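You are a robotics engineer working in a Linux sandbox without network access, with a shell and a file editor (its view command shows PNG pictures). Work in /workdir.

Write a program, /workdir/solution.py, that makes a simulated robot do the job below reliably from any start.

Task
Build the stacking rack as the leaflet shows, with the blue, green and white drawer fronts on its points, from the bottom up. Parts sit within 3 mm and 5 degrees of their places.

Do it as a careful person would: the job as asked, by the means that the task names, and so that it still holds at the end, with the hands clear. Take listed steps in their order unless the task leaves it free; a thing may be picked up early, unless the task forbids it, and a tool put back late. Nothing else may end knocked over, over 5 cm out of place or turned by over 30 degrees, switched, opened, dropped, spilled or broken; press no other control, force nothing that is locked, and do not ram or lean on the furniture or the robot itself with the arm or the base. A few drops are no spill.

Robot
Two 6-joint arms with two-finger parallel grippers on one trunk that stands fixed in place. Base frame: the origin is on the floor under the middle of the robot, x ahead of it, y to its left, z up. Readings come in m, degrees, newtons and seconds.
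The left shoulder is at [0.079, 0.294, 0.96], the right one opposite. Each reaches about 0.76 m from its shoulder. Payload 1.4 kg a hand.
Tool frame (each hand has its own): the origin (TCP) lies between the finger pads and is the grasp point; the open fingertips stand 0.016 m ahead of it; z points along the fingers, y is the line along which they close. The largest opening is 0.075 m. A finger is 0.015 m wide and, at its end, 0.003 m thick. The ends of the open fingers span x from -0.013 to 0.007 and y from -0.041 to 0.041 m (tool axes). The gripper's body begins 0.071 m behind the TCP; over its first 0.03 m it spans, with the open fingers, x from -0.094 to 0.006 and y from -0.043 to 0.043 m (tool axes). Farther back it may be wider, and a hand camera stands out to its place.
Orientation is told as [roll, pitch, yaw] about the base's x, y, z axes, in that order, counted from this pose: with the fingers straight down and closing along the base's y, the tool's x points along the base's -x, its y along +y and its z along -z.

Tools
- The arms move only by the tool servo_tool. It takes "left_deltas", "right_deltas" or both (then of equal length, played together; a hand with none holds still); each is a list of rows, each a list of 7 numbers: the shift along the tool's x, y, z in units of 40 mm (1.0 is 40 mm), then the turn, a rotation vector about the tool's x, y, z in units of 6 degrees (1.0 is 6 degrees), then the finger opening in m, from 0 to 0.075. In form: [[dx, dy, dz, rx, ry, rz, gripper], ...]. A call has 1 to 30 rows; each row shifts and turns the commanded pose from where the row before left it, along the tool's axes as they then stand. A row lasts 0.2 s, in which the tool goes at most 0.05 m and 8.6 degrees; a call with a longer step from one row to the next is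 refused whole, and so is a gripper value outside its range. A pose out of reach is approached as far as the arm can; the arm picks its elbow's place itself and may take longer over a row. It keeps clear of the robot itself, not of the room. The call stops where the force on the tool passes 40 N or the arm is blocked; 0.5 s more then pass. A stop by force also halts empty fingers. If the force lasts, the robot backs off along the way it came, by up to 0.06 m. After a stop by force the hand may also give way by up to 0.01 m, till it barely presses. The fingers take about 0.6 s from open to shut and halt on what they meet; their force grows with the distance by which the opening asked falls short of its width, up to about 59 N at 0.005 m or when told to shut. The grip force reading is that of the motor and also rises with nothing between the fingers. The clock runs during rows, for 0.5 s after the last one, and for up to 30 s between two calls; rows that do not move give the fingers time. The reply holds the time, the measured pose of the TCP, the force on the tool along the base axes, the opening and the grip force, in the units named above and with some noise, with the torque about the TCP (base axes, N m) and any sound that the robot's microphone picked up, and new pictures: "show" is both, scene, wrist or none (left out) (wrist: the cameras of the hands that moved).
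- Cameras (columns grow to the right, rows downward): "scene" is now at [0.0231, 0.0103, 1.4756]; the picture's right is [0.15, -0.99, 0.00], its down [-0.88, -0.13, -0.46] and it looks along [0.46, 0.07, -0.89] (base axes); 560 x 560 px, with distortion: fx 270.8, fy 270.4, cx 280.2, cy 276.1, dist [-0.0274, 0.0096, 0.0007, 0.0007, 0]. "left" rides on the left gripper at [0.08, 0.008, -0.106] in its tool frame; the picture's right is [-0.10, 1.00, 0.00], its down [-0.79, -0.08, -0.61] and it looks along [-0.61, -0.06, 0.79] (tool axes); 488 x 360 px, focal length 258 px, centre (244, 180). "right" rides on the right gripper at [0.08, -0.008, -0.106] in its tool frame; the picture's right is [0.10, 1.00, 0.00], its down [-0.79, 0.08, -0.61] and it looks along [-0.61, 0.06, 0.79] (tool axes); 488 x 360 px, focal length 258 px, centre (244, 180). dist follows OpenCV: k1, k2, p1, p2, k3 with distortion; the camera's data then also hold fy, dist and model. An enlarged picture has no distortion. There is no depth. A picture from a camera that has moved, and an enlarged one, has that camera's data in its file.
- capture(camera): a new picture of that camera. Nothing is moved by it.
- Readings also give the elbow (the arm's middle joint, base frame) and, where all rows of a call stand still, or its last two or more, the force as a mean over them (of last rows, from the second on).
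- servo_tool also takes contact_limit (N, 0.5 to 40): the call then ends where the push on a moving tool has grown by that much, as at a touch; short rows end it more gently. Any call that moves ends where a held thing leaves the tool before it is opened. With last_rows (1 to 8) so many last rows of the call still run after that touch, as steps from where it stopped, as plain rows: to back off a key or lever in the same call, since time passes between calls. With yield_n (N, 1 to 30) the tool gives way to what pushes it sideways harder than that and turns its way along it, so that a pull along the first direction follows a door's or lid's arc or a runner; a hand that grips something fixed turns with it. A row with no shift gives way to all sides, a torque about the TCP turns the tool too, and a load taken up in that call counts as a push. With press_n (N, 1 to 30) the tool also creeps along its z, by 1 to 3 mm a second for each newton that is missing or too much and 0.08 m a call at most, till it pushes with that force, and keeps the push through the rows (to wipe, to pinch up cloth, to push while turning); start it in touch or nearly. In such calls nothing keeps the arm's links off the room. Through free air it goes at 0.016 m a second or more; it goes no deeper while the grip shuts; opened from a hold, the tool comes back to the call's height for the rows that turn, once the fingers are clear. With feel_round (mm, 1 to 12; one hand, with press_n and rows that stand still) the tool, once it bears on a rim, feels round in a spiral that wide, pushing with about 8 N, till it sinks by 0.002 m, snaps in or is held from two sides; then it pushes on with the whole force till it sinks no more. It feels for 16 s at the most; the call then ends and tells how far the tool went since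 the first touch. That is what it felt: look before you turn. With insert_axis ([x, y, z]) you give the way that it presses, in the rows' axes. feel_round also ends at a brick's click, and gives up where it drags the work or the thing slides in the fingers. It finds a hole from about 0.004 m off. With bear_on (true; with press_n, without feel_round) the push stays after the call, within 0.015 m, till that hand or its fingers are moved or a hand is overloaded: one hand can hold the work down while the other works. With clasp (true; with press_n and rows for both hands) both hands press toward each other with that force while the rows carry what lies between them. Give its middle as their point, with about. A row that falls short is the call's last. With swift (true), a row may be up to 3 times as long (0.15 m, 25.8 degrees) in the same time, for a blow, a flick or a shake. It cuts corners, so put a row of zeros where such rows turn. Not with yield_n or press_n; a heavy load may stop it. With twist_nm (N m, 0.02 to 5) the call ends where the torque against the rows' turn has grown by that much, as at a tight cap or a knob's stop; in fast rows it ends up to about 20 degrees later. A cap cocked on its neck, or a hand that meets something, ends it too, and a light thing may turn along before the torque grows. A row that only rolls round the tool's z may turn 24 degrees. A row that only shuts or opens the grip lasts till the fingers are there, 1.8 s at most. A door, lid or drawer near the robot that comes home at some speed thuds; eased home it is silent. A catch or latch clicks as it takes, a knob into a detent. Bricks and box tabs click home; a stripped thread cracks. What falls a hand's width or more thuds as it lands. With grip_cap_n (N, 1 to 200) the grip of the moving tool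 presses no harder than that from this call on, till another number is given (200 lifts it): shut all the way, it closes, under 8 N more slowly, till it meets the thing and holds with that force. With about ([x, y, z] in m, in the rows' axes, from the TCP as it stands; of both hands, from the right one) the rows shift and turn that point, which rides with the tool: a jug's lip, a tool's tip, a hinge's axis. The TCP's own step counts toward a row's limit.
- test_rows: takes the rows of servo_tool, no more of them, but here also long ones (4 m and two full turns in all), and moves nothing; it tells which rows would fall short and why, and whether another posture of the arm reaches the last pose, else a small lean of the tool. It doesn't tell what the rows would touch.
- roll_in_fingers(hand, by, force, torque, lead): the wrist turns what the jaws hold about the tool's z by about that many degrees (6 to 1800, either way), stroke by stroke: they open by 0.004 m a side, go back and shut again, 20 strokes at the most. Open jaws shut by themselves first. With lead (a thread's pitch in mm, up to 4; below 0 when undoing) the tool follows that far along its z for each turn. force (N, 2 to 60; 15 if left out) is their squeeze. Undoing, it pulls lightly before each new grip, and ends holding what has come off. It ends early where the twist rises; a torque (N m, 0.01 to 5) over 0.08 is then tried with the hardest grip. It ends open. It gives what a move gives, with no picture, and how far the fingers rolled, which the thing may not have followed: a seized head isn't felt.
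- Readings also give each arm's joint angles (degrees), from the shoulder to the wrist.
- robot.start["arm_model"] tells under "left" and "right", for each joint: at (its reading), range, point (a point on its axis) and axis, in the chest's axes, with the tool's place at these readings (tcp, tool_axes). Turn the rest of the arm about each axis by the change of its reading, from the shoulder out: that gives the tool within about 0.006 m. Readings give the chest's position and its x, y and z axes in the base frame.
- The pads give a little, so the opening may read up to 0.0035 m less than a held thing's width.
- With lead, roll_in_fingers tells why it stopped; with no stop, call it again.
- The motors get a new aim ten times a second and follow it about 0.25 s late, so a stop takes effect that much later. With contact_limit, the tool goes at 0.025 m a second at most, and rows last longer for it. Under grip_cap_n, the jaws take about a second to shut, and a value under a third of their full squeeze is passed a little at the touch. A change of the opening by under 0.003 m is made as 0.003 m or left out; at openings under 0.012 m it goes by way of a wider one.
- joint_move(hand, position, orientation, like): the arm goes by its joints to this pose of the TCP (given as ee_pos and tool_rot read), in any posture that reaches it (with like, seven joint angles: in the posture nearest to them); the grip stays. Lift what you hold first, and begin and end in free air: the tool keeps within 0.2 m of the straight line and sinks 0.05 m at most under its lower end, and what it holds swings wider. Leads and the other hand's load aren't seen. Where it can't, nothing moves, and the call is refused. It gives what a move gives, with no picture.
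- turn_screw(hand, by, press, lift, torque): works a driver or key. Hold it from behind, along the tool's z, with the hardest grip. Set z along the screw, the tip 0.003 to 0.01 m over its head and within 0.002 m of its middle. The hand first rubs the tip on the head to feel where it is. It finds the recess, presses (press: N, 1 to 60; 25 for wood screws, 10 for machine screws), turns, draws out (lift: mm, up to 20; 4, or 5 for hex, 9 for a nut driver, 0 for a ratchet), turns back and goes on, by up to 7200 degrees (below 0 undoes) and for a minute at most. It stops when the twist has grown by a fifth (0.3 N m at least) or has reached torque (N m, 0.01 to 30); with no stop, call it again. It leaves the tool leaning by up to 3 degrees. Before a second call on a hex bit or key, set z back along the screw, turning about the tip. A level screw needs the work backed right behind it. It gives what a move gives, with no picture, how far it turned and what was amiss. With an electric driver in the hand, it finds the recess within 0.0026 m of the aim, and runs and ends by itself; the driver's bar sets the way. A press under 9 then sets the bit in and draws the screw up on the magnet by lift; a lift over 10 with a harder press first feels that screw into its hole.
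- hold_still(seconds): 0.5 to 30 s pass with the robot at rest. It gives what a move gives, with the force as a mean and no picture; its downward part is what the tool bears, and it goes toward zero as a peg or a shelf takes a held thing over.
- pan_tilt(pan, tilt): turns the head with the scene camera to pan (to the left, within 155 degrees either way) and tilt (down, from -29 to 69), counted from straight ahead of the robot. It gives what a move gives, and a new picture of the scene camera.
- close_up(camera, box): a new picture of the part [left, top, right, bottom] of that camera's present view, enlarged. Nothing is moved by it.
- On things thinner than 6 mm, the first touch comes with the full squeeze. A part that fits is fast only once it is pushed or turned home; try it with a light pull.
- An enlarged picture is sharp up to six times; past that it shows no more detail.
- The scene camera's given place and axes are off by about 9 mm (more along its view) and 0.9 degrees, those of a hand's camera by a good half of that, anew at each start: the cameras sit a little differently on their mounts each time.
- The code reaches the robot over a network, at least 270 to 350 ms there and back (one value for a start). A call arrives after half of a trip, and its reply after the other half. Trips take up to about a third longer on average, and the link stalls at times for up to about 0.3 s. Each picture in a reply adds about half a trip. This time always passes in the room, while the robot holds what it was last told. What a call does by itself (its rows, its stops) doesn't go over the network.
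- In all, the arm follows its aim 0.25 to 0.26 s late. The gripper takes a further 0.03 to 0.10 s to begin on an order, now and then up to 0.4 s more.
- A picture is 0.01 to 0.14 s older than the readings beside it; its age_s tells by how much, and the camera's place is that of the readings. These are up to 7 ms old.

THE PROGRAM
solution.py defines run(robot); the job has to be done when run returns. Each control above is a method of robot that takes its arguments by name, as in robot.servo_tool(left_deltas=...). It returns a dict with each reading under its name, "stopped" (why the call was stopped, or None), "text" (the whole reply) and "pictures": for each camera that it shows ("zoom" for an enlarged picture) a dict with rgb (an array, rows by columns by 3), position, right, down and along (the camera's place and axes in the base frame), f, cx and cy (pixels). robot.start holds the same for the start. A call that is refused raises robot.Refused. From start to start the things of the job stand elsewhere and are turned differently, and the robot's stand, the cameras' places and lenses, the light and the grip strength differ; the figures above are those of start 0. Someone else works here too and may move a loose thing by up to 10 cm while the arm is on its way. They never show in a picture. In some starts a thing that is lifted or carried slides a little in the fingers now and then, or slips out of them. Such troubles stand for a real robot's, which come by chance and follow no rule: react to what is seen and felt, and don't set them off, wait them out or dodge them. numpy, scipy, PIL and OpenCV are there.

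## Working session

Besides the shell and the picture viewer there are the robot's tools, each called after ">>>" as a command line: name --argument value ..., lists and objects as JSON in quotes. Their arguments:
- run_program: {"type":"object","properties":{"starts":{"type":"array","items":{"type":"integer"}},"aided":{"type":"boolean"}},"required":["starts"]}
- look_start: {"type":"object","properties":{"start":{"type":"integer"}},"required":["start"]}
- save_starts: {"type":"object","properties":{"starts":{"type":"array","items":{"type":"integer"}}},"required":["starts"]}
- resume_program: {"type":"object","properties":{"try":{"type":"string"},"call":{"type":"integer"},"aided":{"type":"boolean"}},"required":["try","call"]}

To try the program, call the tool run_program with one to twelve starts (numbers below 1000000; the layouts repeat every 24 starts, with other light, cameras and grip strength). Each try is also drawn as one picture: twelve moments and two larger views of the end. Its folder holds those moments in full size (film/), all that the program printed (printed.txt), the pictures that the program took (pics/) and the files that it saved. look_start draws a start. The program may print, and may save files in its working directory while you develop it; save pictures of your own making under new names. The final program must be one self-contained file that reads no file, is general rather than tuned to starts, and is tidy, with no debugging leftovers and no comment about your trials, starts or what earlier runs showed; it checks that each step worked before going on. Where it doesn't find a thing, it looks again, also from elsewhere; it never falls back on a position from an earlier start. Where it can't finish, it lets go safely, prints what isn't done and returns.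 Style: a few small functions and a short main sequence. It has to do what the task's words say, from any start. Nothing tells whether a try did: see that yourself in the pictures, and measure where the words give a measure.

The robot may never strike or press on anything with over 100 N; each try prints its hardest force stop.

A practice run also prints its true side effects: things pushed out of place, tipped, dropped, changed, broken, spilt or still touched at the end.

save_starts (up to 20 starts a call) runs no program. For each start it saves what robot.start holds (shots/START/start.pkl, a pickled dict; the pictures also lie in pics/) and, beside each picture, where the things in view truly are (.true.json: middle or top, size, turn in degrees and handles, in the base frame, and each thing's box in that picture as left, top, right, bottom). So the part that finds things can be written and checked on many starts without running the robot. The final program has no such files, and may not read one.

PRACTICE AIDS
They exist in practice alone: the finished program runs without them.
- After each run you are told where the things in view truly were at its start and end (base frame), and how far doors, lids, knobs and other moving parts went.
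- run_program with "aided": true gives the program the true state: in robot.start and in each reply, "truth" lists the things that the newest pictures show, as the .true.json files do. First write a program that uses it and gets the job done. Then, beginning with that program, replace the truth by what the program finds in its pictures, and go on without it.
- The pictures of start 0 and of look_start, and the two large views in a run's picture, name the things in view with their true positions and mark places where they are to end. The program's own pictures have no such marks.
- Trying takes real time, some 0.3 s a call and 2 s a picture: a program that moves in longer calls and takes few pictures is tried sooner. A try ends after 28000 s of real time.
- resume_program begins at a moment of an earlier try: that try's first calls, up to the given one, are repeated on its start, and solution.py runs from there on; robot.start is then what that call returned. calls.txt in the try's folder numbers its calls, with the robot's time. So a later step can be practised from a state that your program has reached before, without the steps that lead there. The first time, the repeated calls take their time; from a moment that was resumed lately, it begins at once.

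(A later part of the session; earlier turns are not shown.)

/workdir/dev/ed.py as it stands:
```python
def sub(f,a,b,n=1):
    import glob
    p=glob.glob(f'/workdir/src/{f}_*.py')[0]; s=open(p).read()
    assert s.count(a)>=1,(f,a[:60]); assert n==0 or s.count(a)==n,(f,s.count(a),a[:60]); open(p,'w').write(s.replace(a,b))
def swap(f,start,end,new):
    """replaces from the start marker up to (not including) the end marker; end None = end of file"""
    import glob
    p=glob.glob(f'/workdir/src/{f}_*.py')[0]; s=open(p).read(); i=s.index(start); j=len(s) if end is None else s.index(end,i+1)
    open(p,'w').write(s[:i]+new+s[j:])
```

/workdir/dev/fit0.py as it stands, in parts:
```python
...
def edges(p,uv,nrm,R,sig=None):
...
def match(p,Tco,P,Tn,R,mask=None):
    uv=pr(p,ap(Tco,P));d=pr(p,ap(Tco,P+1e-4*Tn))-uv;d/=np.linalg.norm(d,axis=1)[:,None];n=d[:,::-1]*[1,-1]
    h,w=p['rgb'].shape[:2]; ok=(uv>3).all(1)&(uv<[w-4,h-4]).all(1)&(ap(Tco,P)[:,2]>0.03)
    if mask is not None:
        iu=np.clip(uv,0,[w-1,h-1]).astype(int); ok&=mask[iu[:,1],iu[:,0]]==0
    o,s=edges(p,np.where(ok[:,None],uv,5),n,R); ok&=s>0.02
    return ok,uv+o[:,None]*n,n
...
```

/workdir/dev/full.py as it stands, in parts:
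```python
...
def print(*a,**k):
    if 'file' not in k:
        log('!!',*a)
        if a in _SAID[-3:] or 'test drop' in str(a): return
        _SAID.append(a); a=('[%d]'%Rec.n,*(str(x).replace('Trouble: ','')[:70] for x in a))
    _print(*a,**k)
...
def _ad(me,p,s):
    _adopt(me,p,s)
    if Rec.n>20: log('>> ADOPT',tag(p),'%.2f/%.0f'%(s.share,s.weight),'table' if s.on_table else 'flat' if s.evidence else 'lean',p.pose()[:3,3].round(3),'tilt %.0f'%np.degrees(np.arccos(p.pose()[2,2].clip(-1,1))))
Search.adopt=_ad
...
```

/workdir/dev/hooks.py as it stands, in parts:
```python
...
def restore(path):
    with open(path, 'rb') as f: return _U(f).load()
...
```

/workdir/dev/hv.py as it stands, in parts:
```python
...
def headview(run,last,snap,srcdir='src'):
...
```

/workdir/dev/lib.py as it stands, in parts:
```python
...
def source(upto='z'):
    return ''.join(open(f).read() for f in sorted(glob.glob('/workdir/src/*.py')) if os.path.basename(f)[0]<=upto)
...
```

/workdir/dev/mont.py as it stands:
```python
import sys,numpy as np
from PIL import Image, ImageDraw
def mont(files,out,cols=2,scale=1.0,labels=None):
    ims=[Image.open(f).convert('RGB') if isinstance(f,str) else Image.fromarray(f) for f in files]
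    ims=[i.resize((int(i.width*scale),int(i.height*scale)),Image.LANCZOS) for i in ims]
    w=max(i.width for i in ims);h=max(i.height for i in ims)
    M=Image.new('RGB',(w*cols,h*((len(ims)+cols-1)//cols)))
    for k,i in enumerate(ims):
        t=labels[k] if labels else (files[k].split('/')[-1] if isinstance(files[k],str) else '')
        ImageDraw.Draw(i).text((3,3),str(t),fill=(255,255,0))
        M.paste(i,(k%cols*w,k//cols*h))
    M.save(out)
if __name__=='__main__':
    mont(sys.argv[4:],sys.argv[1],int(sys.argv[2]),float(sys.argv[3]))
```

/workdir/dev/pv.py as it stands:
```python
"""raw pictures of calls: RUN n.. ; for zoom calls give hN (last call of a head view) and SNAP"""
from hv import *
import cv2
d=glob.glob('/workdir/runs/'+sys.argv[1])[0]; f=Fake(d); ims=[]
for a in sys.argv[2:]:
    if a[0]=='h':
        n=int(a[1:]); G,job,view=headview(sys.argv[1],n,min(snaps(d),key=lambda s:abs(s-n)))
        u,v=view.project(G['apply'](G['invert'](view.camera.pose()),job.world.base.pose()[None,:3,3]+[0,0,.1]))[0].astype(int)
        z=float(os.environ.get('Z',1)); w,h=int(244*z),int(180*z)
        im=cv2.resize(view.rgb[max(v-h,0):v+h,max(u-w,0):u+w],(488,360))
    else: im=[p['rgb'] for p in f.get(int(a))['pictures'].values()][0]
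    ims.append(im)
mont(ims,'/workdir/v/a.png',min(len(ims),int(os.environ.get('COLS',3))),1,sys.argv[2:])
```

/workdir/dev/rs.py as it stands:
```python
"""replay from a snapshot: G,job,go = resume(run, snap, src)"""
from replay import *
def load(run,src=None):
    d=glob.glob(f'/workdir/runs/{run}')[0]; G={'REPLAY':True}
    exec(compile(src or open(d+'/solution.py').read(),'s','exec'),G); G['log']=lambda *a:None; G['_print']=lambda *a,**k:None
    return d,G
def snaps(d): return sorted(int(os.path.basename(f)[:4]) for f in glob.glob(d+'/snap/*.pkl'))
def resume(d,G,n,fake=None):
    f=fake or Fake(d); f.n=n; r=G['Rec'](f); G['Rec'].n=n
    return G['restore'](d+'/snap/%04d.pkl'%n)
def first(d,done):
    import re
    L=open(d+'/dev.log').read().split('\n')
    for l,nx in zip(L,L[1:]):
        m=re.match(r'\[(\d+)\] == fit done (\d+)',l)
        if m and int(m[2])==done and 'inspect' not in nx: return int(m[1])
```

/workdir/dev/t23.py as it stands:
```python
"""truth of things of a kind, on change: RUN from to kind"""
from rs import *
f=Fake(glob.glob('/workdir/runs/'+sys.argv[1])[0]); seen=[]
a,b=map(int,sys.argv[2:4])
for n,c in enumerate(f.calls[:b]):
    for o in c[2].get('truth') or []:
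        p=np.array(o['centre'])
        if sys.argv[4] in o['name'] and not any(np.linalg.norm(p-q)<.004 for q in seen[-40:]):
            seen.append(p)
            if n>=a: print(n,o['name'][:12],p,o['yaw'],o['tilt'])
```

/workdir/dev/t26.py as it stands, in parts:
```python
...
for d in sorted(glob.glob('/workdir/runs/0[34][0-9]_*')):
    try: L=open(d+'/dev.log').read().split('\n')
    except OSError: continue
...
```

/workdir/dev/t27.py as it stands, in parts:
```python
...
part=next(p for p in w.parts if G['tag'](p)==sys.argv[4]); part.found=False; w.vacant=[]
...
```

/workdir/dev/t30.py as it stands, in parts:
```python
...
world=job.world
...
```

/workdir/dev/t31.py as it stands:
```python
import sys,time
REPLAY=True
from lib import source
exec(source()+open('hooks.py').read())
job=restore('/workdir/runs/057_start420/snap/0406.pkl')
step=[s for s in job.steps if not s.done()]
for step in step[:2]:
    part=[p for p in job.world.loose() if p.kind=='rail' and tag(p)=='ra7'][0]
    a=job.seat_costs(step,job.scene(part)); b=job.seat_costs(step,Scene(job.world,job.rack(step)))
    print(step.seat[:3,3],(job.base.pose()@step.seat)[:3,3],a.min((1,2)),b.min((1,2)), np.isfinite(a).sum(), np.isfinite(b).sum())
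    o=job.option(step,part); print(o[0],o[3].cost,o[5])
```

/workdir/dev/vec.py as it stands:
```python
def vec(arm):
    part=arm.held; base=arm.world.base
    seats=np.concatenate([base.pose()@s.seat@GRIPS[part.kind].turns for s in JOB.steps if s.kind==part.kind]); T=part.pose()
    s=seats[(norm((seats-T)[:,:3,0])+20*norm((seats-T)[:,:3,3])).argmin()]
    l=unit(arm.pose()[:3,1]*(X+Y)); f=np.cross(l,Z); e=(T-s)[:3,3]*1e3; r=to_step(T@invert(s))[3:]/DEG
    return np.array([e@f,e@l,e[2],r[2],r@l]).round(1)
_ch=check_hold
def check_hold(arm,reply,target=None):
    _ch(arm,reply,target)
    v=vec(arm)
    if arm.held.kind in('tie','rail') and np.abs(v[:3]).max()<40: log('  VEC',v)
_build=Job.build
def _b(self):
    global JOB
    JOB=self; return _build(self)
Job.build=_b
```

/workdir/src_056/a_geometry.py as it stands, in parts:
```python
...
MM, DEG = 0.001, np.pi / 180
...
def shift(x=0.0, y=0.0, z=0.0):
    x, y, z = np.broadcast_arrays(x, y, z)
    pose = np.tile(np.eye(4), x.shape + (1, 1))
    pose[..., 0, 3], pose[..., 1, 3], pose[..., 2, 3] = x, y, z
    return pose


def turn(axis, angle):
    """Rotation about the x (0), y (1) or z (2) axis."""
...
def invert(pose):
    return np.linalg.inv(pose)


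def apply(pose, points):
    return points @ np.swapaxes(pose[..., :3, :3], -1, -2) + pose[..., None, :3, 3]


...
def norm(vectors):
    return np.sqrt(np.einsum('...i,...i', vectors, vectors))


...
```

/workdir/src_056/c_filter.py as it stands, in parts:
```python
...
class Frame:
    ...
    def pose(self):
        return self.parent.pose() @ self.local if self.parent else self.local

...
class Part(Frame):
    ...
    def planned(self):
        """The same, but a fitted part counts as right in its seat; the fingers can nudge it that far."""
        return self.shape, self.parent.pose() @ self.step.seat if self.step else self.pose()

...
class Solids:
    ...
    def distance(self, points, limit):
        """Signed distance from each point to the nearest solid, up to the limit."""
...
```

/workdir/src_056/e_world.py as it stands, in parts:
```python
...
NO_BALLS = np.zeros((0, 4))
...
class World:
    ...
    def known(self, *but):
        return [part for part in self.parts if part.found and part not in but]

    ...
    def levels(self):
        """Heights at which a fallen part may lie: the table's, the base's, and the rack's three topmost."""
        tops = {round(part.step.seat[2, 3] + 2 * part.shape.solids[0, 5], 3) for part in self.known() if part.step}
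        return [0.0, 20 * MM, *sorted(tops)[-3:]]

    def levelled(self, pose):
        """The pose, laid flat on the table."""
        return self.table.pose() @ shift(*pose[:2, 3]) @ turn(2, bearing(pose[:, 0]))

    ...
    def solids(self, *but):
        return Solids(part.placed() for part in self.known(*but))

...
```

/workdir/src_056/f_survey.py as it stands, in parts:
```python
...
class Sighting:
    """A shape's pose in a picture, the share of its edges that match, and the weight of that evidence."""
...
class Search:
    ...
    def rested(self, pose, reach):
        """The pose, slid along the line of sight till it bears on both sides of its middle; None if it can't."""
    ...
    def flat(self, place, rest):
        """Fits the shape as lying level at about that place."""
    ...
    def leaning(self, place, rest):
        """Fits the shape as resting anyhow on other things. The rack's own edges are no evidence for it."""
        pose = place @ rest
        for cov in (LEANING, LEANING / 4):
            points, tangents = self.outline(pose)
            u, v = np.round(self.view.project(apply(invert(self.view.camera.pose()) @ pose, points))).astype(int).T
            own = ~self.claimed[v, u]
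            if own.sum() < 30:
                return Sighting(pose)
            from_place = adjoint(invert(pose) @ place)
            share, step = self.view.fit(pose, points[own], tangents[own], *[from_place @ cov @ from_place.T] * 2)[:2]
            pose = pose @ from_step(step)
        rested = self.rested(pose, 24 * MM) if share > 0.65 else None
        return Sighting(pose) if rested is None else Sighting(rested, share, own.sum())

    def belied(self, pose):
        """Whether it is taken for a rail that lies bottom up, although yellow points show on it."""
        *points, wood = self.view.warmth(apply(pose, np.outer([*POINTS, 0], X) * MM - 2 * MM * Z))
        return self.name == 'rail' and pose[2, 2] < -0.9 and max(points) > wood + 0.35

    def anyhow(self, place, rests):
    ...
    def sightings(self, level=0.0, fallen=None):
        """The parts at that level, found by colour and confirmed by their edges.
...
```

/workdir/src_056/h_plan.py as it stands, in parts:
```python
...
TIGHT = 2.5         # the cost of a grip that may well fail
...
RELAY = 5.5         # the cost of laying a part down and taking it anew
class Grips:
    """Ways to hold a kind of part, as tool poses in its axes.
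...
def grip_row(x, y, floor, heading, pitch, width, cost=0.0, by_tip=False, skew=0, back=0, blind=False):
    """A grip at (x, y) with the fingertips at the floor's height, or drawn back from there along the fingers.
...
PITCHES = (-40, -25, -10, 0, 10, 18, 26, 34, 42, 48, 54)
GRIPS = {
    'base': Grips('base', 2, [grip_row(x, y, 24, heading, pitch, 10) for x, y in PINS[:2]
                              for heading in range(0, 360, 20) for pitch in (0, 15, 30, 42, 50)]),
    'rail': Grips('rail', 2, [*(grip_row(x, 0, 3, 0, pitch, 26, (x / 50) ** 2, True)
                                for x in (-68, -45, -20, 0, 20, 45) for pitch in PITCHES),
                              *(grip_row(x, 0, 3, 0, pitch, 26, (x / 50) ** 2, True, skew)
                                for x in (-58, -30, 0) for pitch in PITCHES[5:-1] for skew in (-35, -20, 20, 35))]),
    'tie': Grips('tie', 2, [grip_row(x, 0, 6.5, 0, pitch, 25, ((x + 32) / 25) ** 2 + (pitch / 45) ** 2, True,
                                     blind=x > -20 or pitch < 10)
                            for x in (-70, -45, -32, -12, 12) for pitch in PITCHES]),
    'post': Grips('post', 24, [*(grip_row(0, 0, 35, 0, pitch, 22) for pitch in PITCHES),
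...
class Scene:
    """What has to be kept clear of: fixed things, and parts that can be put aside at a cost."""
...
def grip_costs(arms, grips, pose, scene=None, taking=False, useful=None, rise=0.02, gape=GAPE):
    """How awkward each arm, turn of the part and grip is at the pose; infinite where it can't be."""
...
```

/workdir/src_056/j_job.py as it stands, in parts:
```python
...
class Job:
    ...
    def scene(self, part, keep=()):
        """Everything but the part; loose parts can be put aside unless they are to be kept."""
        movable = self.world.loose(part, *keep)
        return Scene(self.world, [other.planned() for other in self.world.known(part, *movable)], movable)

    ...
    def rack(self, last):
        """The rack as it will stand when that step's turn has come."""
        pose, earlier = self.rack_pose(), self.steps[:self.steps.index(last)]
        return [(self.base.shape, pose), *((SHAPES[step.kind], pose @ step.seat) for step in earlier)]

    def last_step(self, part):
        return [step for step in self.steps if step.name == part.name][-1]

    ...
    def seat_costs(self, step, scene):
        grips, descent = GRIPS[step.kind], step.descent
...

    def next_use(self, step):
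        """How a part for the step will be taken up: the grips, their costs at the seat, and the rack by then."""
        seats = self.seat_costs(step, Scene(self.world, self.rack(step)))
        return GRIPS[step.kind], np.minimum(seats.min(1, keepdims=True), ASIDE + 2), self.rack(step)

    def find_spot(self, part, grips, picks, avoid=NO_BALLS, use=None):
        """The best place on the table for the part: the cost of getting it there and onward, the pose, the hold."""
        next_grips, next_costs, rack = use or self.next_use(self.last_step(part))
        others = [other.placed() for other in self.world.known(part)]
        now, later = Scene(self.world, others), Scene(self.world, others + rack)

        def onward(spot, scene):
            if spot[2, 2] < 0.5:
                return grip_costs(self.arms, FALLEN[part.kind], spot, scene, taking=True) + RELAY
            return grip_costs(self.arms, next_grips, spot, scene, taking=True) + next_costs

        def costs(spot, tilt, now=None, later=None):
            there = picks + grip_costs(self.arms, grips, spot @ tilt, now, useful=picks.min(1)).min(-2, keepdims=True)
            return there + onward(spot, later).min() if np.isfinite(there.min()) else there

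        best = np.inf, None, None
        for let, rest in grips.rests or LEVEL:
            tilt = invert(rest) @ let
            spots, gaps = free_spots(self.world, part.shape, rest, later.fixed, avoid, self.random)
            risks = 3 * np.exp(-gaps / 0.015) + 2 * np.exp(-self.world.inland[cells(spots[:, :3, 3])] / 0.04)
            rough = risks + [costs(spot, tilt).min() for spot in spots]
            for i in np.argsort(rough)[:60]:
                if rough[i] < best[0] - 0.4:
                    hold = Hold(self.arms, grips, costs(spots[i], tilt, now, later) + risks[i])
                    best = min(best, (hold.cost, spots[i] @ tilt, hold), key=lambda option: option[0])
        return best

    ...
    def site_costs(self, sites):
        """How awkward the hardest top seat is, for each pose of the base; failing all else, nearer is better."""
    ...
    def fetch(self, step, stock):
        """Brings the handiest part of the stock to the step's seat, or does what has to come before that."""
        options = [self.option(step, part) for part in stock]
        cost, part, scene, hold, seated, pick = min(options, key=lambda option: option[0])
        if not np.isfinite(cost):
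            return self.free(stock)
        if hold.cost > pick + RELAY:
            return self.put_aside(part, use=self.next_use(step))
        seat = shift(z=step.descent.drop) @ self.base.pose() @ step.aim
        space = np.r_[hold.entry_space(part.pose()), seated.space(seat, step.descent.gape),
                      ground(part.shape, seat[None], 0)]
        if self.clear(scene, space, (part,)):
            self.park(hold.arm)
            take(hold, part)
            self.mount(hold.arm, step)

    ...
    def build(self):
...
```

View /workdir/v/a.png

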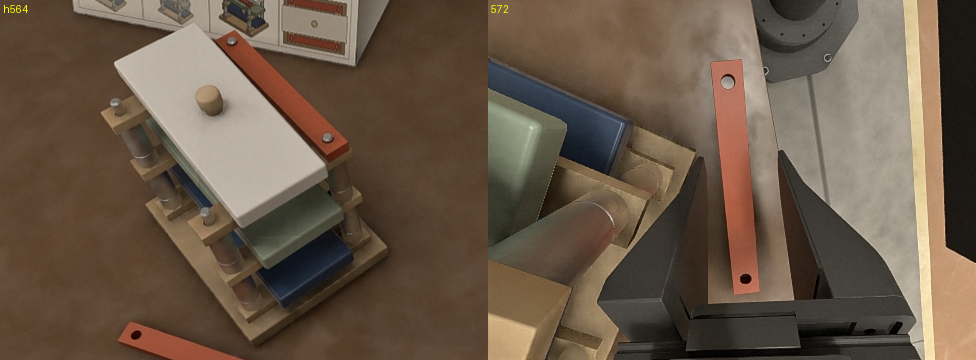

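```bash
cd /workdir/dev; cat t18.py; cat t14.py | head -40; grep -n "def planned" -B1 -A8 ../src/e_world.py
```

```text
"""spy on detect: RUN from to srcdir"""
from rs import *
a,b=int(sys.argv[2]),int(sys.argv[3]); os.environ['UPTO']=str(b)
src=(''.join(open(f).read() for f in sorted(glob.glob('/workdir/%s/*.py'%sys.argv[4]))))+''.join(open(f).read() for f in('hooks.py','full.py','vec.py'))
d,G=load(sys.argv[1],src); G['log']=lambda *x:G['Rec'].n>=a and 'see' not in x[0] and print(G['Rec'].n,*[str(y)[:110] for y in x])
S=G['Search']
def wrap(n):
    f=getattr(S,n)
    def g(s,place,rest):
        o=f(s,place,rest)
        if G['Rec'].n>=a and o.share>.55: print('   ',n,(G['invert'](s.world.base.pose())@place)[:3,3].round(3),'->',(G['invert'](s.world.base.pose())@o.pose)[:3,3].round(3),'%.2f %.0f'%(o.share,o.weight),'rested',s.rested(o.pose,0) is not None,'unex',s.unexplained(G['apply'](o.pose,s.shape.solids[:1,:3]),[s.name]))
        return o
    setattr(S,n,g)
wrap('flat'); wrap('leaning')
u=S.unexplained
def un(s,m,al):
    o=u(s,m,al)
    if G['Rec'].n>=a and sys._getframe(1).f_code.co_name=='<genexpr>': print('  place',G['apply'](G['invert'](s.world.base.pose()),m).round(3),o,s.ground[G['cells'](m)])
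    return o
S.unexplained=un
job=resume(d,G,max(s for s in snaps(d) if s<=a)); G['JOB']=job
try: job.build()
except End: pass
from rs import *
a,b=int(sys.argv[2]),int(sys.argv[3]); os.environ['UPTO']=str(b)
src=(''.join(open(f).read() for f in sorted(glob.glob('/workdir/%s/*.py'%sys.argv[4]))))+''.join(open(f).read() for f in('hooks.py','full.py','vec.py'))
d,G=load(sys.argv[1],src); G['log']=lambda *x:G['Rec'].n>=a and print(G['Rec'].n,*[str(y)[:110] for y in x])
V=G['View']; fit=V.fit; U=np.array([.001]*3+[np.pi/180]*3)
def spy(s,pose,points,tangents,cov,scov):
    o=fit(s,pose,points,tangents,cov,scov)
    if G['Rec'].n in eval(os.environ.get('AT','()')): print('     ',len(points),'%.2f'%o[0],(o[1]/U).round(1),'sd',(np.sqrt(np.diag(cov))/U).round(1))
    return o
V.fit=spy
job=resume(d,G,max(s for s in snaps(d) if s<=a)); G['JOB']=job
try: job.build()
except End: pass
```

```bash
cd /workdir/dev; cat ../src/e_world.py | sed -n '1,68p'; grep -n "planned" -A5 ../src/c_filter.py ../src/b_shapes.py ../src/d_vision.py | head -30; cat > t32.py <<'E'
from rs import *
a,b=int(sys.argv[2]),int(sys.argv[3]); os.environ['UPTO']=str(b)
src=(''.join(open(f).read() for f in sorted(glob.glob('/workdir/%s/*.py'%sys.argv[4]))))+''.join(open(f).read() for f in('hooks.py','full.py','vec.py'))
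d,G=load(sys.argv[1],src); G['log']=lambda *x:G['Rec'].n>=a and print(G['Rec'].n,*[str(y)[:110] for y in x])
A=G['Arm']; de=A.descend
def spy(s,path,show):
    balls=s.balls(path,0)[:,2*len(G['FINGER']):]
    for p in s.world.known():
        if p.step:
            g=G['Solids']([p.planned()]).distance(balls[...,:3],0.07)-balls[...,3]
            if g.min()<0.006: i=np.unravel_index(g.argmin(),g.shape); print('   ',G['tag'](p),'gap %.1f'%(g.min()*1e3),i,len(path),balls[i].round(3), s.pose(path[i[0]])[:3,3], G['apply'](G['invert'](s.pose(path[i[0]])),balls[i][None,:3]))
    return de(s,path,show)
A.descend=spy
J=G['Job']; pk=J.picks
def picks(s,part,scene,grips=None):
    c=pk(s,part,scene,grips); gr=grips or G['grips_for'](part)
    print('picks',G['tag'](part),part.pose()[:3].round(3).tolist())
    for i in np.argsort(c,None)[:8]:
        k=np.unravel_index(i,c.shape); print('    ',k,'%.2f'%c[k],(gr.poses[k[2]][:3,3]*1e3).round(),np.degrees(np.arccos(-gr.poses[k[2]][2,2])).round())
    return c
J.picks=picks
job=resume(d,G,max(s for s in snaps(d) if s<=a)); G['JOB']=job
try: job.build()
except End: pass
E
python3 t32.py 057_start437 570 573 src
```

```text
# ---------------------------------------------------------------- the table and what is on it

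FRONTS = ['blue front', 'green front', 'white front']
STOCK = ['base', *FRONTS, *['tie'] * 2, *['rail'] * 6, *['post'] * 8]
NO_BALLS = np.zeros((0, 4))
BRUSHED = spread(1.8, 1.8, 0, 0, 0, 0.8)
DRIFT = np.diag((np.array([0.15, 0.15, 0.2, 0.25, 0.25, 0.25]) * DEG) ** 2)     # of the joints' errors with posture
SHOULDERS = np.array([[0.06, -0.3, 0.96], [0.06, 0.3, 0.96]])
CELL = 3 * MM
GRID = np.stack(np.meshgrid(np.arange(0.12, 0.98, CELL), np.arange(-0.75, 1.1, CELL), indexing='ij'), -1)


def cells(points):
    """Index of the grid cells under the points."""
    index = np.round((points[..., :2] - GRID[0, 0]) / CELL).astype(int)
    return tuple(np.moveaxis(np.clip(index, 0, np.array(GRID.shape[:2]) - 1), -1, 0))


class World:
    """The parts, and the work of keeping their poses in step with the pictures."""

    def __init__(self):
        self.belief = Belief()
        self.table = Frame(self.belief, None, shift(z=0.74), spread(0, 0, 10, 0, 0, 0))
        self.parts = [Part(self.table, name) for name in STOCK]
        self.base = self.parts[0]
        self.inland = self.leeway = np.ones(GRID.shape[:2], np.float32)
        self.vacant, self.shunned = [], NO_BALLS

    def known(self, *but):
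        return [part for part in self.parts if part.found and part not in but]

    def missing(self):
        return [part for part in self.parts if not part.found]

    def loose(self, *but):
        return [part for part in self.known(self.base, *but) if not part.step]

    def plate(self):
        """The rack's topmost plate: the base, or a front on it."""
        fronts = [part for part in self.known() if part.kind == 'front' and part.parent is self.base]
        return max((part for part in fronts if norm(part.local[:2, 3]) < 0.02),
                   key=lambda part: part.local[2, 3], default=self.base)

    def covered(self, part):
        """Whether it is a front on the rack with a rail above it, so that it can be lifted only a little."""
        x, y, z = (invert(self.base.pose()) @ part.pose())[:3, 3]
        rails = [other.step.seat[2, 3] for other in self.known() if other.kind == 'rail' and other.step]
        return part.kind == 'front' and np.hypot(x, y) < 0.06 and z + 0.03 < max(rails, default=0)

    def levels(self):
        """Heights at which a fallen part may lie: the table's, the base's, and the rack's three topmost."""
        tops = {round(part.step.seat[2, 3] + 2 * part.shape.solids[0, 5], 3) for part in self.known() if part.step}
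        return [0.0, 20 * MM, *sorted(tops)[-3:]]

    def levelled(self, pose):
        """The pose, laid flat on the table."""
        return self.table.pose() @ shift(*pose[:2, 3]) @ turn(2, bearing(pose[:, 0]))

    def mirage(self, pose):
        """Whether a part has been looked for there in vain, again and again."""
        return sum(norm((pose - place)[:2, 3]) < 0.015 for place in self.vacant) > 2

    def solids(self, *but):
        return Solids(part.placed() for part in self.known(*but))

../src/c_filter.py:89:    def planned(self):
../src/c_filter.py-90-        """The same, but a fitted part counts as right in its seat; the fingers can nudge it that far."""
../src/c_filter.py-91-        return self.shape, self.parent.pose() @ self.step.seat if self.step else self.pose()
../src/c_filter.py-92-
../src/c_filter.py-93-    def ends(self, pose):
../src/c_filter.py-94-        return apply(pose, np.outer([-0.8, 0.8], X) * self.shape.solids[0, 3])
570 == rescue done 17
570 == fit done 17
picks ti5 [[0.144, -0.982, 0.12, 0.298], [0.99, 0.144, -0.009, 0.358], [-0.008, 0.12, 0.993, 0.741]]
     (np.int64(0), np.int64(0), np.int64(20)) 1.04 [-25.   0.  23.] 25.0
     (np.int64(0), np.int64(0), np.int64(32)) 1.13 [-9.  0. 23.] 10.0
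     (np.int64(0), np.int64(0), np.int64(31)) 1.77 [-5.  0. 23.] 25.0
     (np.int64(0), np.int64(0), np.int64(10)) 1.82 [-38.   0.  23.] 25.0
     (np.int64(0), np.int64(0), np.int64(44)) 3.26 [12.  0. 22.] 0.0
     (np.int64(0), np.int64(0), np.int64(43)) 3.46 [15.  0. 23.] 10.0
     (np.int64(0), np.int64(0), np.int64(42)) 4.12 [19.  0. 23.] 25.0
     (np.int64(0), np.int64(1), np.int64(42)) 4.15 [19.  0. 23.] 25.0
570 >> clasp left ti5 cost 1.5 skew 0 pitch 26 at [0.3  0.36 0.74] grip [-25.   0.  23.] head 0 
572   see cam2.4mm/0.62 po18:0.79 ra8:0.91 po12:0.73 ra10:0.88 bl1:0.76 gr2:0.52 ra7:0.37 *ti5:0.95
    ra6 gap -0.2 (np.int64(9), np.int64(47)) 10 [0.42 0.46 0.92 0.04] [0.3  0.33 0.78] [[-0.06 -0.04 -0.21]]
    ra7 gap -9.3 (np.int64(2), np.int64(35)) 10 [0.35 0.33 0.91 0.01] [0.3  0.33 0.79] [[ 0.05  0.   -0.12]]
    ra8 gap -3.2 (np.int64(4), np.int64(0)) 10 [0.36 0.36 0.84 0.01] [0.3  0.33 0.79] [[-0.01 -0.03 -0.08]]
    ra9 gap 3.4 (np.int64(9), np.int64(46)) 10 [0.42 0.46 0.87 0.03] [0.3  0.33 0.78] [[-0.08 -0.07 -0.17]]
    po15 gap 0.8 (np.int64(4), np.int64(46)) 10 [0.43 0.46 0.87 0.03] [0.3  0.33 0.79] [[-0.08 -0.07 -0.17]]
    po18 gap -0.9 (np.int64(9), np.int64(35)) 10 [0.35 0.33 0.91 0.01] [0.3  0.33 0.78] [[ 0.05 -0.   -0.12]]
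572 !! Trouble: the left hand would knock against the rack.
573 == survey done 17
```

```bash
cd /workdir/dev; cat >> t31.py <<'E'
g=GRIPS['rail']
for k in zip(*np.nonzero(np.isfinite(a))): print(k,a[k].round(2),(g.poses[k[2]][:3,3]*1e3).round(),np.degrees(np.arccos(-g.poses[k[2]][2,2])).round(),g.costs[k[2]].round(2), g.spans[k[2]]>g.widths[k[2]])
sc=job.scene(part); picks=job.picks(part,sc); print(picks.min((1,2)))
use=(g,b.min(1,keepdims=True),job.rack(step))
for i in range(3):
    c,spot,hold=job.find_spot(part,g,picks,NO_BALLS,use); print(c, None if spot is None else (spot[:3,3],hold.arm.side))
E
python3 t31.py; grep -n "laid" ../src/*.py
```

```text
[-0.09  0.    0.17] [0.43 0.27 0.9 ] [ 0. inf] [ 0. inf] 119 119
0.7124326691304835 0.7124326691304835 0.12198127730853381
[0.09 0.   0.17] [0.58 0.35 0.9 ] [0.26  inf] [0.26  inf] 8 8
5.621981277308533 inf 0.12198127730853381
(np.int64(0), np.int64(0), np.int64(20)) 0.55 [-10.   0.  18.] 40.0 1.29 False
(np.int64(0), np.int64(0), np.int64(31)) 0.34 [10.  0. 18.] 40.0 1.13 False
(np.int64(0), np.int64(0), np.int64(42)) 0.5 [30.  0. 18.] 40.0 1.29 False
(np.int64(0), np.int64(0), np.int64(53)) 0.89 [55.  0. 18.] 40.0 1.94 False
(np.int64(0), np.int64(1), np.int64(30)) 0.54 [-29.   0.  18.] 54.0 0.73 False
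(np.int64(0), np.int64(1), np.int64(41)) 0.29 [-9.  0. 18.] 54.0 0.57 False
(np.int64(0), np.int64(1), np.int64(52)) 0.26 [11.  0. 18.] 54.0 0.73 False
(np.int64(0), np.int64(1), np.int64(63)) 0.3 [36.  0. 18.] 54.0 1.38 False
[0.71 0.12]
inf None
inf None
inf None
../src/c_filter.py:84:        self.found, self.step, self.misses, self.laid = False, None, 0, False
../src/e_world.py:59:        """The pose, laid flat on the table."""
../src/f_survey.py:24:    """The picture laid on a level plane, as tints against the table; NaN outside the picture."""
../src/f_survey.py:188:        part.found, part.step, part.misses, part.laid = True, None, 0, False
../src/f_survey.py:194:    """Seeks the missing parts of those names as they were laid out: upright on the table."""
../src/h_plan.py:255:# A way to rake a rail. With a use, the tie first has to be laid so that it can be taken for that.
../src/i_hands.py:214:    part.laid = True
../src/j_job.py:349:            if not part.laid and self.hemmed(part) and self.plan_pull(part, self.last_scene(part)).cost > 2 * ASIDE:
```

```bash
cd /workdir/dev; cat > t33.py <<'E'
import sys,time
REPLAY=True
from lib import source
exec(source()+open('hooks.py').read())
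job=restore('/workdir/runs/057_start420/snap/0406.pkl')
w=job.world; arm=job.arms[0]; rnd=np.random.default_rng(0)
x,y,h=rnd.uniform((0.28,-0.2,0),(0.7,0.8,7),(600,3)).T
spots=w.table.pose()@shift(x,y)@turn(2,h)
for kind in ('rail','tie','post','front'):
    g=GRIPS[kind]
    c=grip_costs([arm],g,spots[:600 if kind!='post' else 100],Scene(w,[]),taking=True)[:,0].min(1)
    pit=np.degrees(np.arctan2(np.where(kind=='front',norm(g.poses[:,:2,2]),g.poses[:,0,2]),-g.poses[:,2,2])).round()
    print(kind)
    for p in np.unique(pit):
        m=(pit==p)&(g.spans<=g.widths+1e-9)
        if m.any(): print('   ',p,'feasible %.2f'%np.isfinite(c[:,m]).mean(),'min',c[:,m].min().round(2),'own',g.costs[m].min().round(2))
print(job.site_costs(job.base.pose()))
E
python3 t33.py; ./sm.sh '057*420' | cut -c1-250
```

```text
=== 057_start420
[30]L:ti4 [33]!! tie is not where it was expected. S <ti4 0.92/67 table [0.41 0.28 0.73] tilt 0> [41]L:ti4 >.. [55]DRAG [-0.07  0.03 -0.  ] -34  [55]L:ba0 S [89]L:ra11 >........ [106]L:ra9 >......... S [130]L:bl1 >..... S {bl1 [0.4 0.6] true [0.4 0.8Traceback (most recent call last):
  File "/workdir/dev/t33.py", line 11, in <module>
    c=grip_costs([arm],g,spots[:600 if kind!='post' else 100],Scene(w,[]),taking=True)[:,0].min(1)
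      ~~~~~~~~~~^^^^^^^^^^^^^^^^^^^^^^^^^^^^^^^^^^^^^^^^^^^^^^^^^^^^^^^^^^^^^^^^^^^^^^
  File "<string>", line 1367, in grip_costs
ValueError: operands could not be broadcast together with remapped shapes [original->remapped]: (600,1,1,2,4,4)->(600,1,1,2,newaxis,newaxis) (60,3,4,4)->(60,3,newaxis,newaxis)  and requested shape (4,4)
```

```bash
cd /workdir/dev; sed -i 's/^    c=grip_costs.*/    c=np.array([grip_costs([arm],g,s,Scene(w,[]),taking=True)[0].min(0) for s in spots[:300 if kind!="post" else 60]])/' t33.py; python3 t33.py
```

```text
rail
    -40.0 feasible 0.00 min inf own 1.13
    -25.0 feasible 0.31 min 0.77 own 0.6
    -10.0 feasible 0.37 min 0.41 own 0.23
    0.0 feasible 0.41 min 0.29 own 0.08
    10.0 feasible 0.48 min 0.15 own 0.01
    18.0 feasible 0.54 min 0.12 own 0.0
    26.0 feasible 0.62 min 0.14 own 0.05
    34.0 feasible 0.66 min 0.22 own 0.14
    42.0 feasible 0.68 min 0.35 own 0.27
    48.0 feasible 0.68 min 0.49 own 0.41
    54.0 feasible 0.00 min inf own 0.57
tie
    -40.0 feasible 0.00 min inf own 2.56
    -25.0 feasible 0.32 min 0.95 own 0.91
    -10.0 feasible 0.38 min 0.34 own 0.28
    0.0 feasible 0.42 min 0.15 own 0.08
    10.0 feasible 0.51 min 0.1 own 0.06
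    18.0 feasible 0.58 min 0.2 own 0.16
    26.0 feasible 0.65 min 0.4 own 0.38
    34.0 feasible 0.68 min 0.73 own 0.71
    42.0 feasible 0.69 min 1.16 own 1.14
    48.0 feasible 0.69 min 1.57 own 1.55
    54.0 feasible 0.68 min 2.44 own 2.01
post
    -42.0 feasible 0.68 min 2.72 own 2.72
    -40.0 feasible 0.67 min 1.13 own 1.13
    -36.0 feasible 0.67 min 2.48 own 2.48
    -25.0 feasible 0.63 min 0.6 own 0.6
    -10.0 feasible 0.58 min 0.24 own 0.23
    0.0 feasible 0.52 min 0.08 own 0.08
    10.0 feasible 0.45 min 0.01 own 0.01
    18.0 feasible 0.57 min 0.0 own 0.0
    26.0 feasible 0.67 min 0.05 own 0.05
    34.0 feasible 0.73 min 0.14 own 0.14
    42.0 feasible 0.78 min 0.27 own 0.27
    48.0 feasible 0.87 min 0.41 own 0.41
    54.0 feasible 0.88 min 0.57 own 0.57
    60.0 feasible 0.90 min 2.26 own 2.26
front
    0.0 feasible 0.38 min 0.08 own 0.08
    10.0 feasible 0.39 min 0.01 own 0.01
    18.0 feasible 0.52 min 0.0 own 0.0
    26.0 feasible 0.60 min 0.05 own 0.05
    34.0 feasible 0.65 min 0.14 own 0.14
    42.0 feasible 0.68 min 0.27 own 0.27
    48.0 feasible 0.69 min 0.41 own 0.41
    54.0 feasible 0.68 min 0.57 own 0.57
0.8596516480962119
```

```bash
cd /workdir/dev; cat > /tmp/e.py <<'E'
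from ed import *
sub('h','''    'rail': Grips('rail', 2, [*(grip_row(x, 0, 3, 0, pitch, 26, (x / 50) ** 2, True)
                                for x in (-68, -45, -20, 0, 20, 45) for pitch in PITCHES),
''','''    'rail': Grips('rail', 2, [*(grip_row(x, 0, 3, 0, pitch, 26, (x / 50) ** 2, True)
                                for x in (-68, -45, -20, 0, 20, 45) for pitch in PITCHES[1:-1]),
                              *(grip_row(x, 0, 6.5, 0, 54, 26, (x / 50) ** 2 + 1, True) for x in (-45, -20, 0, 20)),
''')
sub('h','for x in (-70, -45, -32, -12, 12) for pitch in PITCHES]),','for x in (-70, -45, -32, -12, 12) for pitch in PITCHES[1:]]),')
swap('j','    def next_use(self, step):','    def find_spot','''    def next_use(self, part, step):
        """How the part will be taken up for the step: the grips, their costs at the seat, and the rack by then.

        A grip that will not do there costs one more laying down, which gets dearer each time.
        """
        seats = self.seat_costs(step, Scene(self.world, self.rack(step))).min(1, keepdims=True)
        again = np.minimum(seats.min(2, keepdims=True), TIGHT) + RELAY * (1 + part.laid)
        return GRIPS[step.kind], np.minimum(seats, again), self.rack(step)

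''')
sub('j','self.next_use(self.last_step(part))','self.next_use(part, self.last_step(part))')
sub('j','use=self.next_use(step))','use=self.next_use(part, step))')
sub('i','    part.laid = True\n','    part.laid += 1\n')
sub('c','self.laid = False, None, 0, False','self.laid = False, None, 0, 0')
sub('f','part.laid = True, None, 0, False','part.laid = True, None, 0, 0')
sub('f','''        rested = self.rested(pose, 24 * MM) if share > 0.65 else None
        return Sighting(pose) if rested is None else Sighting(rested, share, own.sum())
''','''        rested = self.rested(pose, 24 * MM) if share > 0.65 else None
        if rested is None:
            return Sighting(pose)
        if rest[2, 2] < -0.9 or self.world.solids().distance(apply(rested, points), 0.02).min() < 8 * MM:
            return Sighting(rested, share, own.sum())
        seen = self.flat(self.world.levelled(rested @ invert(rest)), rest)
        return Sighting(seen.pose, (seen.share + share) / 2, own.sum(), seen.evidence, True)
''')
sub('f','''        """Fits the shape as resting anyhow on other things. The rack's own edges are no evidence for it."""''','''        """Fits the shape as resting anyhow on other things; if none are near, it lies level after all.

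        The rack's own edges are no evidence for it.
        """''')
E
PYTHONPATH=. python3 /tmp/e.py; python3 lint.py; cat t27.py; grep -n "def outline" -A22 ../src/d_vision.py
```

```text
lines 2318 over120 []
unused top ['run']
unused methods []
unused attrs []
"""detect a part in a recorded head view: RUN last snap tag"""
from hv import *
import time
G,job,view=headview(sys.argv[1],int(sys.argv[2]),int(sys.argv[3])); w=job.world
G['log']=lambda *x:print(*[str(y)[:150] for y in x])
part=next(p for p in w.parts if G['tag'](p)==sys.argv[4]); part.found=False; w.vacant=[]
t=time.time(); s=G['Search'](w,view,part.name)
for level in w.levels():
    for seen in s.sightings(level,part.pose()): print(level,seen.pose[:3,3].round(3),round(np.degrees(np.arccos(seen.pose[2,2]))),'%.2f %.0f'%(seen.share,seen.weight))
print(time.time()-t)
46:    def outline(self, shape, pose, solids, balls):
47-        """Points and tangents, in the shape's axes, of its edges that this view should show."""
48-        eye = self.camera.pose()
49-        points, tangents, normal_a, normal_b, radius = np.split(shape.edges, [3, 6, 9, 12], 1)
50-        sight = (invert(pose) @ eye)[:3, 3] - points
51-        offsets = radius * unit(np.cross(tangents, sight))
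52-        points, normals = points + offsets, np.array([normal_a, normal_b])
53-        widths = (normals * sight).sum(-1) * self.f * 10 * MM / norm(sight) ** 2
54-        keep = np.where(radius[:, 0], ((normals * offsets).sum(-1) >= 0).all(0), widths.max(0) > 2)
55-        keep &= ~((widths > 0.4) & (widths < 2)).any(0)
56-        keep &= norm(np.cross(tangents, unit(sight))) > 0.3
57-        world = apply(pose, points)
58-        keep &= self.shows(self.project(apply(invert(eye), world)))
59-        keep[keep] = ~solids.hide(eye[:3, 3], world[keep])
60-        if keep.any() and len(balls):
61-            rays, offsets = world[keep] - eye[:3, 3], balls[:, :3] - eye[:3, 3]
62-            nearest = np.clip(rays @ offsets.T / norm(rays)[:, None] ** 2, 0, 1)
63-            keep[keep] = (norm(nearest[..., None] * rays[:, None] - offsets) > balls[:, 3] + 2 * MM).all(1)
64-        return points[keep], tangents[keep]
65-
66-    def linearise(self, pose, points, tangents):
67-        """Pixels, edge normals, and how a small motion of the pose moves the pixels."""
68-        relative = invert(self.camera.pose()) @ pose
```

```bash
cd /workdir/dev; cat > /tmp/e.py <<'E'
from ed import *
sub('f','''        if rest[2, 2] < -0.9 or self.world.solids().distance(apply(rested, points), 0.02).min() < 8 * MM:
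''','''        gap = self.world.solids().distance(apply(rested, self.shape.edges[:, :3]), 0.02).min()
        if rest[2, 2] < -0.9 or gap < 14 * MM:
''')
E
PYTHONPATH=. python3 /tmp/e.py; cat hv.py; cat > t34.py <<'E'
"""all head-view lean adoptions in runs: redo detection with the present source"""
from hv import *
import re,glob,os,multiprocessing as mp
def one(c):
    run,n,snap,tg,old=c
    try:
        G,job,view=headview(run,n,snap); w=job.world; G['log']=lambda *x:0
        part=next(p for p in w.parts if G['tag'](p)==tg); part.found=False; w.vacant=[]; part.step=None
        s=G['Search'](w,view,part.name)
        f=[x for level in w.levels() for x in s.sightings(level,part.pose())]
        if not f: return run,n,old,'-> NONE'
        x=max(f,key=lambda x:x.weight)
        return run,n,old,'->','%.2f/%.0f'%(x.share,x.weight),'table' if x.on_table else 'lean',x.pose[:3,3].round(3),round(np.degrees(np.arccos(x.pose[2,2].clip(-1,1))))
    except Exception as e: return run,n,old,'ERR',repr(e)[:80]
cases=[]
for d in sorted(sum((glob.glob('/workdir/runs/'+a) for a in sys.argv[1:]),[])):
    L=open(d+'/dev.log').read().split('\n'); sn=sorted(int(x[:4]) for x in os.listdir(d+'/snap'))
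    for i,l in enumerate(L):
        m=re.match(r'\[(\d+)\] >> ADOPT (\w+) (\S+/(\d+) lean.*)',l)
        if m and int(m[4])>11 and 'cam0.' in L[i-1] and '/0.0' in L[i-1]:
            n=int(m[1]); cases.append((os.path.basename(d),n,max(s for s in sn if s<n),m[2],m[2]+' '+re.sub(' +',' ',m[3])))
print(len(cases))
with mp.Pool(6) as p:
    for r in p.imap(one,cases): print(*r)
E
python3 t34.py '057*' '047*' '04[234]*'
```

```text
"""head view of a run at a call, with the world of a snapshot"""
from rs import *
def source_of(d): return ''.join(open(f).read() for f in sorted(glob.glob('/workdir/%s/*.py'%d)))+''.join(open(f).read() for f in('hooks.py','full.py','vec.py'))
def headview(run,last,snap,srcdir='src'):
    d,G=load(run,source_of(srcdir)); f=Fake(d)
    job=resume(d,G,snap,f); G['JOB']=job
    class R:
        n=last-6
        def close_up(s,**k): s.n+=1; return f.get(s.n)
    pic=G['mosaic'](R(),'scene',(0,185,370),(90,275),190,190)
    return G,job,G['View'](pic,job.head)
60
042_start318 481 ra7 0.98/45 lean [ 0.55 -0.1 0.76] tilt 178 -> 0.83/45 table [ 0.547 -0.103  0.753] 90
043_start360 109 ra10 0.97/43 lean [ 0.5 -0.01 0.76] tilt 177 -> 0.91/40 table [ 0.502 -0.006  0.739] 0
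043_start368 454 ra11 0.95/53 lean [ 0.64 -0.18 0.76] tilt 170 -> 0.94/45 table [ 0.646 -0.182  0.738] 0
044_start376 638 ti5 0.93/12 lean [0.38 0.19 0.94] tilt 134 -> 0.92/53 lean [0.423 0.146 0.756] 0
044_start376 662 ti5 0.76/19 lean [0.36 0.19 0.9 ] tilt 41 -> 0.91/53 lean [0.423 0.146 0.757] 0
044_start376 700 ti5 0.81/16 lean [0.38 0.18 0.9 ] tilt 72 -> 0.92/53 lean [0.423 0.146 0.757] 0
044_start386 480 ti4 0.94/61 lean [0.38 0.76 0.74] tilt 2 -> 0.90/68 table [0.381 0.764 0.741] 0
047_start388 516 ti4 0.99/45 lean [0.48 0.27 0.95] tilt 3 -> 0.99/45 lean [0.483 0.274 0.947] 3
047_start389 96 ra10 0.91/53 lean [0.46 0.13 0.75] tilt 31 -> 0.91/52 lean [0.46  0.127 0.756] 32
047_start389 155 bl1 0.96/51 lean [0.57 0.58 0.75] tilt 2 -> 0.96/50 lean [0.56  0.575 0.76 ] 2
047_start389 203 bl1 0.95/50 lean [0.56 0.58 0.76] tilt 2 -> 0.95/50 lean [0.56  0.577 0.759] 2
047_start389 479 po16 0.94/20 lean [0.61 0.28 0.75] tilt 77 -> 0.94/19 lean [0.61  0.281 0.75 ] 78
047_start390 289 ra7 0.95/52 lean [0.62 0.04 0.76] tilt 172 -> 0.92/43 table [0.625 0.045 0.74 ] 0
047_start390 312 ra7 0.97/42 lean [ 0.55 -0.09 0.76] tilt 174 -> 0.91/39 table [ 0.556 -0.093  0.74 ] 0
047_start390 336 ra7 0.98/44 lean [ 0.43 -0.34 0.76] tilt 179 -> 0.82/44 table [ 0.438 -0.333  0.757] 138
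047_start390 668 wh3 0.99/46 lean [0.45 0.24 0.92] tilt 18 -> 0.99/46 lean [0.447 0.243 0.92 ] 17
047_start390 865 wh3 0.99/53 lean [0.46 0.21 0.93] tilt 2 -> 0.98/46 lean [0.456 0.215 0.93 ] 2
047_start390 927 ti5 0.98/17 lean [0.38 0.14 0.76] tilt 68 -> NONE
047_start390 937 ti5 0.80/13 lean [0.38 0.17 0.94] tilt 65 -> 0.84/25 lean [0.384 0.139 0.767] 67
047_start390 950 ti5 0.81/30 lean [0.37 0.16 0.77] tilt 62 -> 0.93/13 lean [0.366 0.162 0.769] 57
047_start390 962 ti5 0.78/20 lean [0.36 0.16 0.78] tilt 62 -> 0.85/21 lean [0.371 0.168 0.908] 22
047_start390 984 ti5 0.91/13 lean [0.37 0.15 0.78] tilt 64 -> 0.87/27 lean [0.374 0.171 0.906] 33
047_start390 995 ti5 0.78/12 lean [0.38 0.17 0.94] tilt 67 -> 0.87/25 lean [0.375 0.166 0.941] 74
047_start390 1036 ti5 0.92/21 lean [0.39 0.16 0.93] tilt 36 -> 0.92/22 lean [0.383 0.162 0.935] 38
047_start390 1047 ti5 0.84/15 lean [0.39 0.17 0.78] tilt 31 -> 0.80/22 lean [0.395 0.158 0.779] 27
047_start391 50 ti4 0.97/63 lean [0.56 0.09 0.75] tilt 18 -> 0.91/17 lean [0.542 0.089 0.758] 62
047_start391 596 ti4 0.92/32 lean [0.56 0.07 0.75] tilt 90 -> 0.92/42 table [0.562 0.071 0.75 ] 90
047_start391 859 ti4 0.89/51 lean [0.58 0.2 0.76] tilt 87 -> 0.88/64 table [0.588 0.203 0.75 ] 90
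047_start391 922 ti4 0.98/44 lean [0.51 0.38 0.96] tilt 11 -> 0.98/44 lean [0.505 0.378 0.957] 11
047_start394 220 ra8 0.85/12 lean [0.39 0.29 0.78] tilt 89 ERR KeyError('zoom')
047_start394 248 ra8 0.88/12 lean [0.4 0.29 0.78] tilt 87 -> 0.96/36 lean [0.478 0.221 0.756] 0
047_start394 278 ra8 0.83/12 lean [0.39 0.28 0.78] tilt 83 -> 0.95/36 lean [0.478 0.221 0.757] 0
047_start395 50 ra10 0.91/40 lean [0.54 0.09 0.78] tilt 165 -> 0.93/33 lean [0.545 0.093 0.756] 0
047_start395 559 ra9 0.95/49 lean [0.45 0.61 0.75] tilt 8 -> 0.95/49 lean [0.451 0.609 0.746] 8
047_start396 282 ra10 0.78/16 lean [0.37 0.24 0.79] tilt 59 -> 0.90/15 lean [0.453 0.207 0.856] 90
047_start396 330 ra10 0.96/16 lean [0.46 0.21 0.85] tilt 94 -> 0.94/32 lean [0.371 0.243 0.811] 150
047_start396 397 ra10 0.97/16 lean [0.45 0.2 0.85] tilt 91 -> 0.89/14 lean [0.449 0.218 0.845] 90
047_start397 126 ra11 0.86/36 lean [0.53 0.36 0.75] tilt 51 -> 0.78/25 lean [0.521 0.356 0.774] 129
047_start397 327 ra9 0.97/54 lean [0.46 0.18 0.77] tilt 140 -> 0.97/55 lean [0.458 0.177 0.774] 140
047_start397 350 ra9 0.96/53 lean [0.59 0.41 0.76] tilt 174 -> 0.95/46 table [0.598 0.409 0.737] 0
047_start397 390 ra9 0.88/13 lean [0.33 0.19 0.77] tilt 117 -> 0.96/56 lean [0.396 0.198 0.757] 0
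047_start397 400 ra9 0.77/16 lean [0.37 0.22 0.78] tilt 174 -> 0.97/57 lean [0.396 0.198 0.757] 0
047_start397 844 wh3 0.99/34 lean [0.4 0.45 0.75] tilt 6 -> 0.99/34 lean [0.397 0.449 0.746] 6
047_start397 860 wh3 0.99/55 lean [0.39 0.45 0.75] tilt 6 -> 0.99/55 lean [0.394 0.448 0.746] 6
047_start397 973 ti4 0.87/12 lean [0.36 0.16 0.96] tilt 78 -> 0.86/12 lean [0.357 0.162 0.959] 78
047_start397 986 ti4 0.89/12 lean [0.36 0.16 0.97] tilt 99 -> 0.73/7 lean [0.361 0.172 0.957] 90
047_start397 1008 ti4 0.89/13 lean [0.36 0.16 0.96] tilt 78 -> 0.78/8 lean [0.355 0.167 0.958] 90
047_start398 115 ra8 0.89/27 lean [0.24 0. 0.76] tilt 176 -> 0.88/33 table [0.241 0.003 0.738] 0
047_start398 154 ra8 0.94/51 lean [ 0.59 -0.31 0.77] tilt 171 -> 0.94/45 table [ 0.601 -0.316  0.738] 0
047_start399 125 ra10 0.98/44 lean [0.46 0.26 0.78] tilt 178 -> 0.95/59 lean [0.463 0.266 0.762] 0
047_start399 708 wh3 0.99/55 lean [0.34 0.47 0.75] tilt 6 -> 0.99/55 lean [0.335 0.465 0.754] 6
047_start400 68 ti4 0.89/42 lean [0.4 0.27 0.76] tilt 11 -> 0.89/42 lean [0.401 0.265 0.757] 11
047_start400 139 ra8 0.93/42 lean [0.46 0.23 0.78] tilt 174 -> 0.92/28 lean [0.461 0.229 0.759] 0
047_start400 163 ra8 0.94/52 lean [0.45 0.11 0.76] tilt 169 -> 0.84/48 table [0.445 0.112 0.752] 90
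047_start400 506 ra10 0.98/40 lean [0.33 0.38 0.89] tilt 177 -> 0.94/35 lean [0.336 0.39  0.873] 0
047_start400 529 ra10 0.93/27 lean [0.5 0.53 0.74] tilt 2 -> 0.92/35 table [0.5   0.533 0.738] 0
047_start401 141 bl1 0.83/28 lean [0.51 0.39 0.74] tilt 6 -> 0.81/28 lean [0.509 0.397 0.74 ] 3
047_start401 202 po16 0.82/18 lean [ 0.38 -0.18 0.75] tilt 92 -> 0.79/22 table [ 0.38  -0.178  0.749] 90
047_start401 1320 wh3 0.95/48 lean [0.38 0.27 0.76] tilt 32 -> 0.95/49 lean [0.381 0.271 0.764] 32
057_start437 564 ti5 0.98/51 lean [0.3 0.36 0.75] tilt 7 -> 0.77/41 table [0.302 0.36  0.737] 0
```

```bash
cd /workdir/dev; python3 t23.py 042_start318 455 490 rail | tail -4; echo; python3 t23.py 047_start390 275 345 rail | tail -5; echo; python3 t23.py 047_start400 150 166 rail | tail -3; echo;  python3 t23.py 047_start391 30 60 tie; python3 t27.py 047_start391 50 30 ti4; python3 t27.py 042_start318 481 $(ls ../runs/042_start318/snap | sed 's/.pkl//' | awk '$1<481' | tail -1 | sed 's/^0*//') ra7; python3 pv.py 042_start318 h481; cp ../v/a.png ../v/b.png; python3 pv.py 047_start391 h50
```

```text
469 pointed rail [ 0.558 -0.106  0.78 ] -90.0 14
470 pointed rail [ 0.558 -0.106  0.755] -90.0 14
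471 pointed rail [ 0.558 -0.108  0.751] -90.0 0
489 pointed rail [ 0.556 -0.11   0.784] -90.0 1

323 pointed rail [ 0.438 -0.345  0.81 ] -139.0 14
325 pointed rail [ 0.439 -0.344  0.778] -139.0 14
326 pointed rail [ 0.437 -0.345  0.754] -139.0 15
342 pointed rail [ 0.437 -0.344  0.786] -139.0 0
344 pointed rail [ 0.456 -0.334  0.807] -127.0 14

152 pointed rail [0.448 0.114 0.779] -63.0 12
153 pointed rail [0.45  0.113 0.757] -63.0 12
154 pointed rail [0.451 0.111 0.751] -61.0 0

0.0 [0.54 0.09 0.76] 62 0.91 17
0.8665707111358643
0.0 [ 0.55 -0.1   0.75] 90 0.83 45
0.0 [ 0.56 -0.1   0.74] 0 0.93 43
4.194678544998169
```

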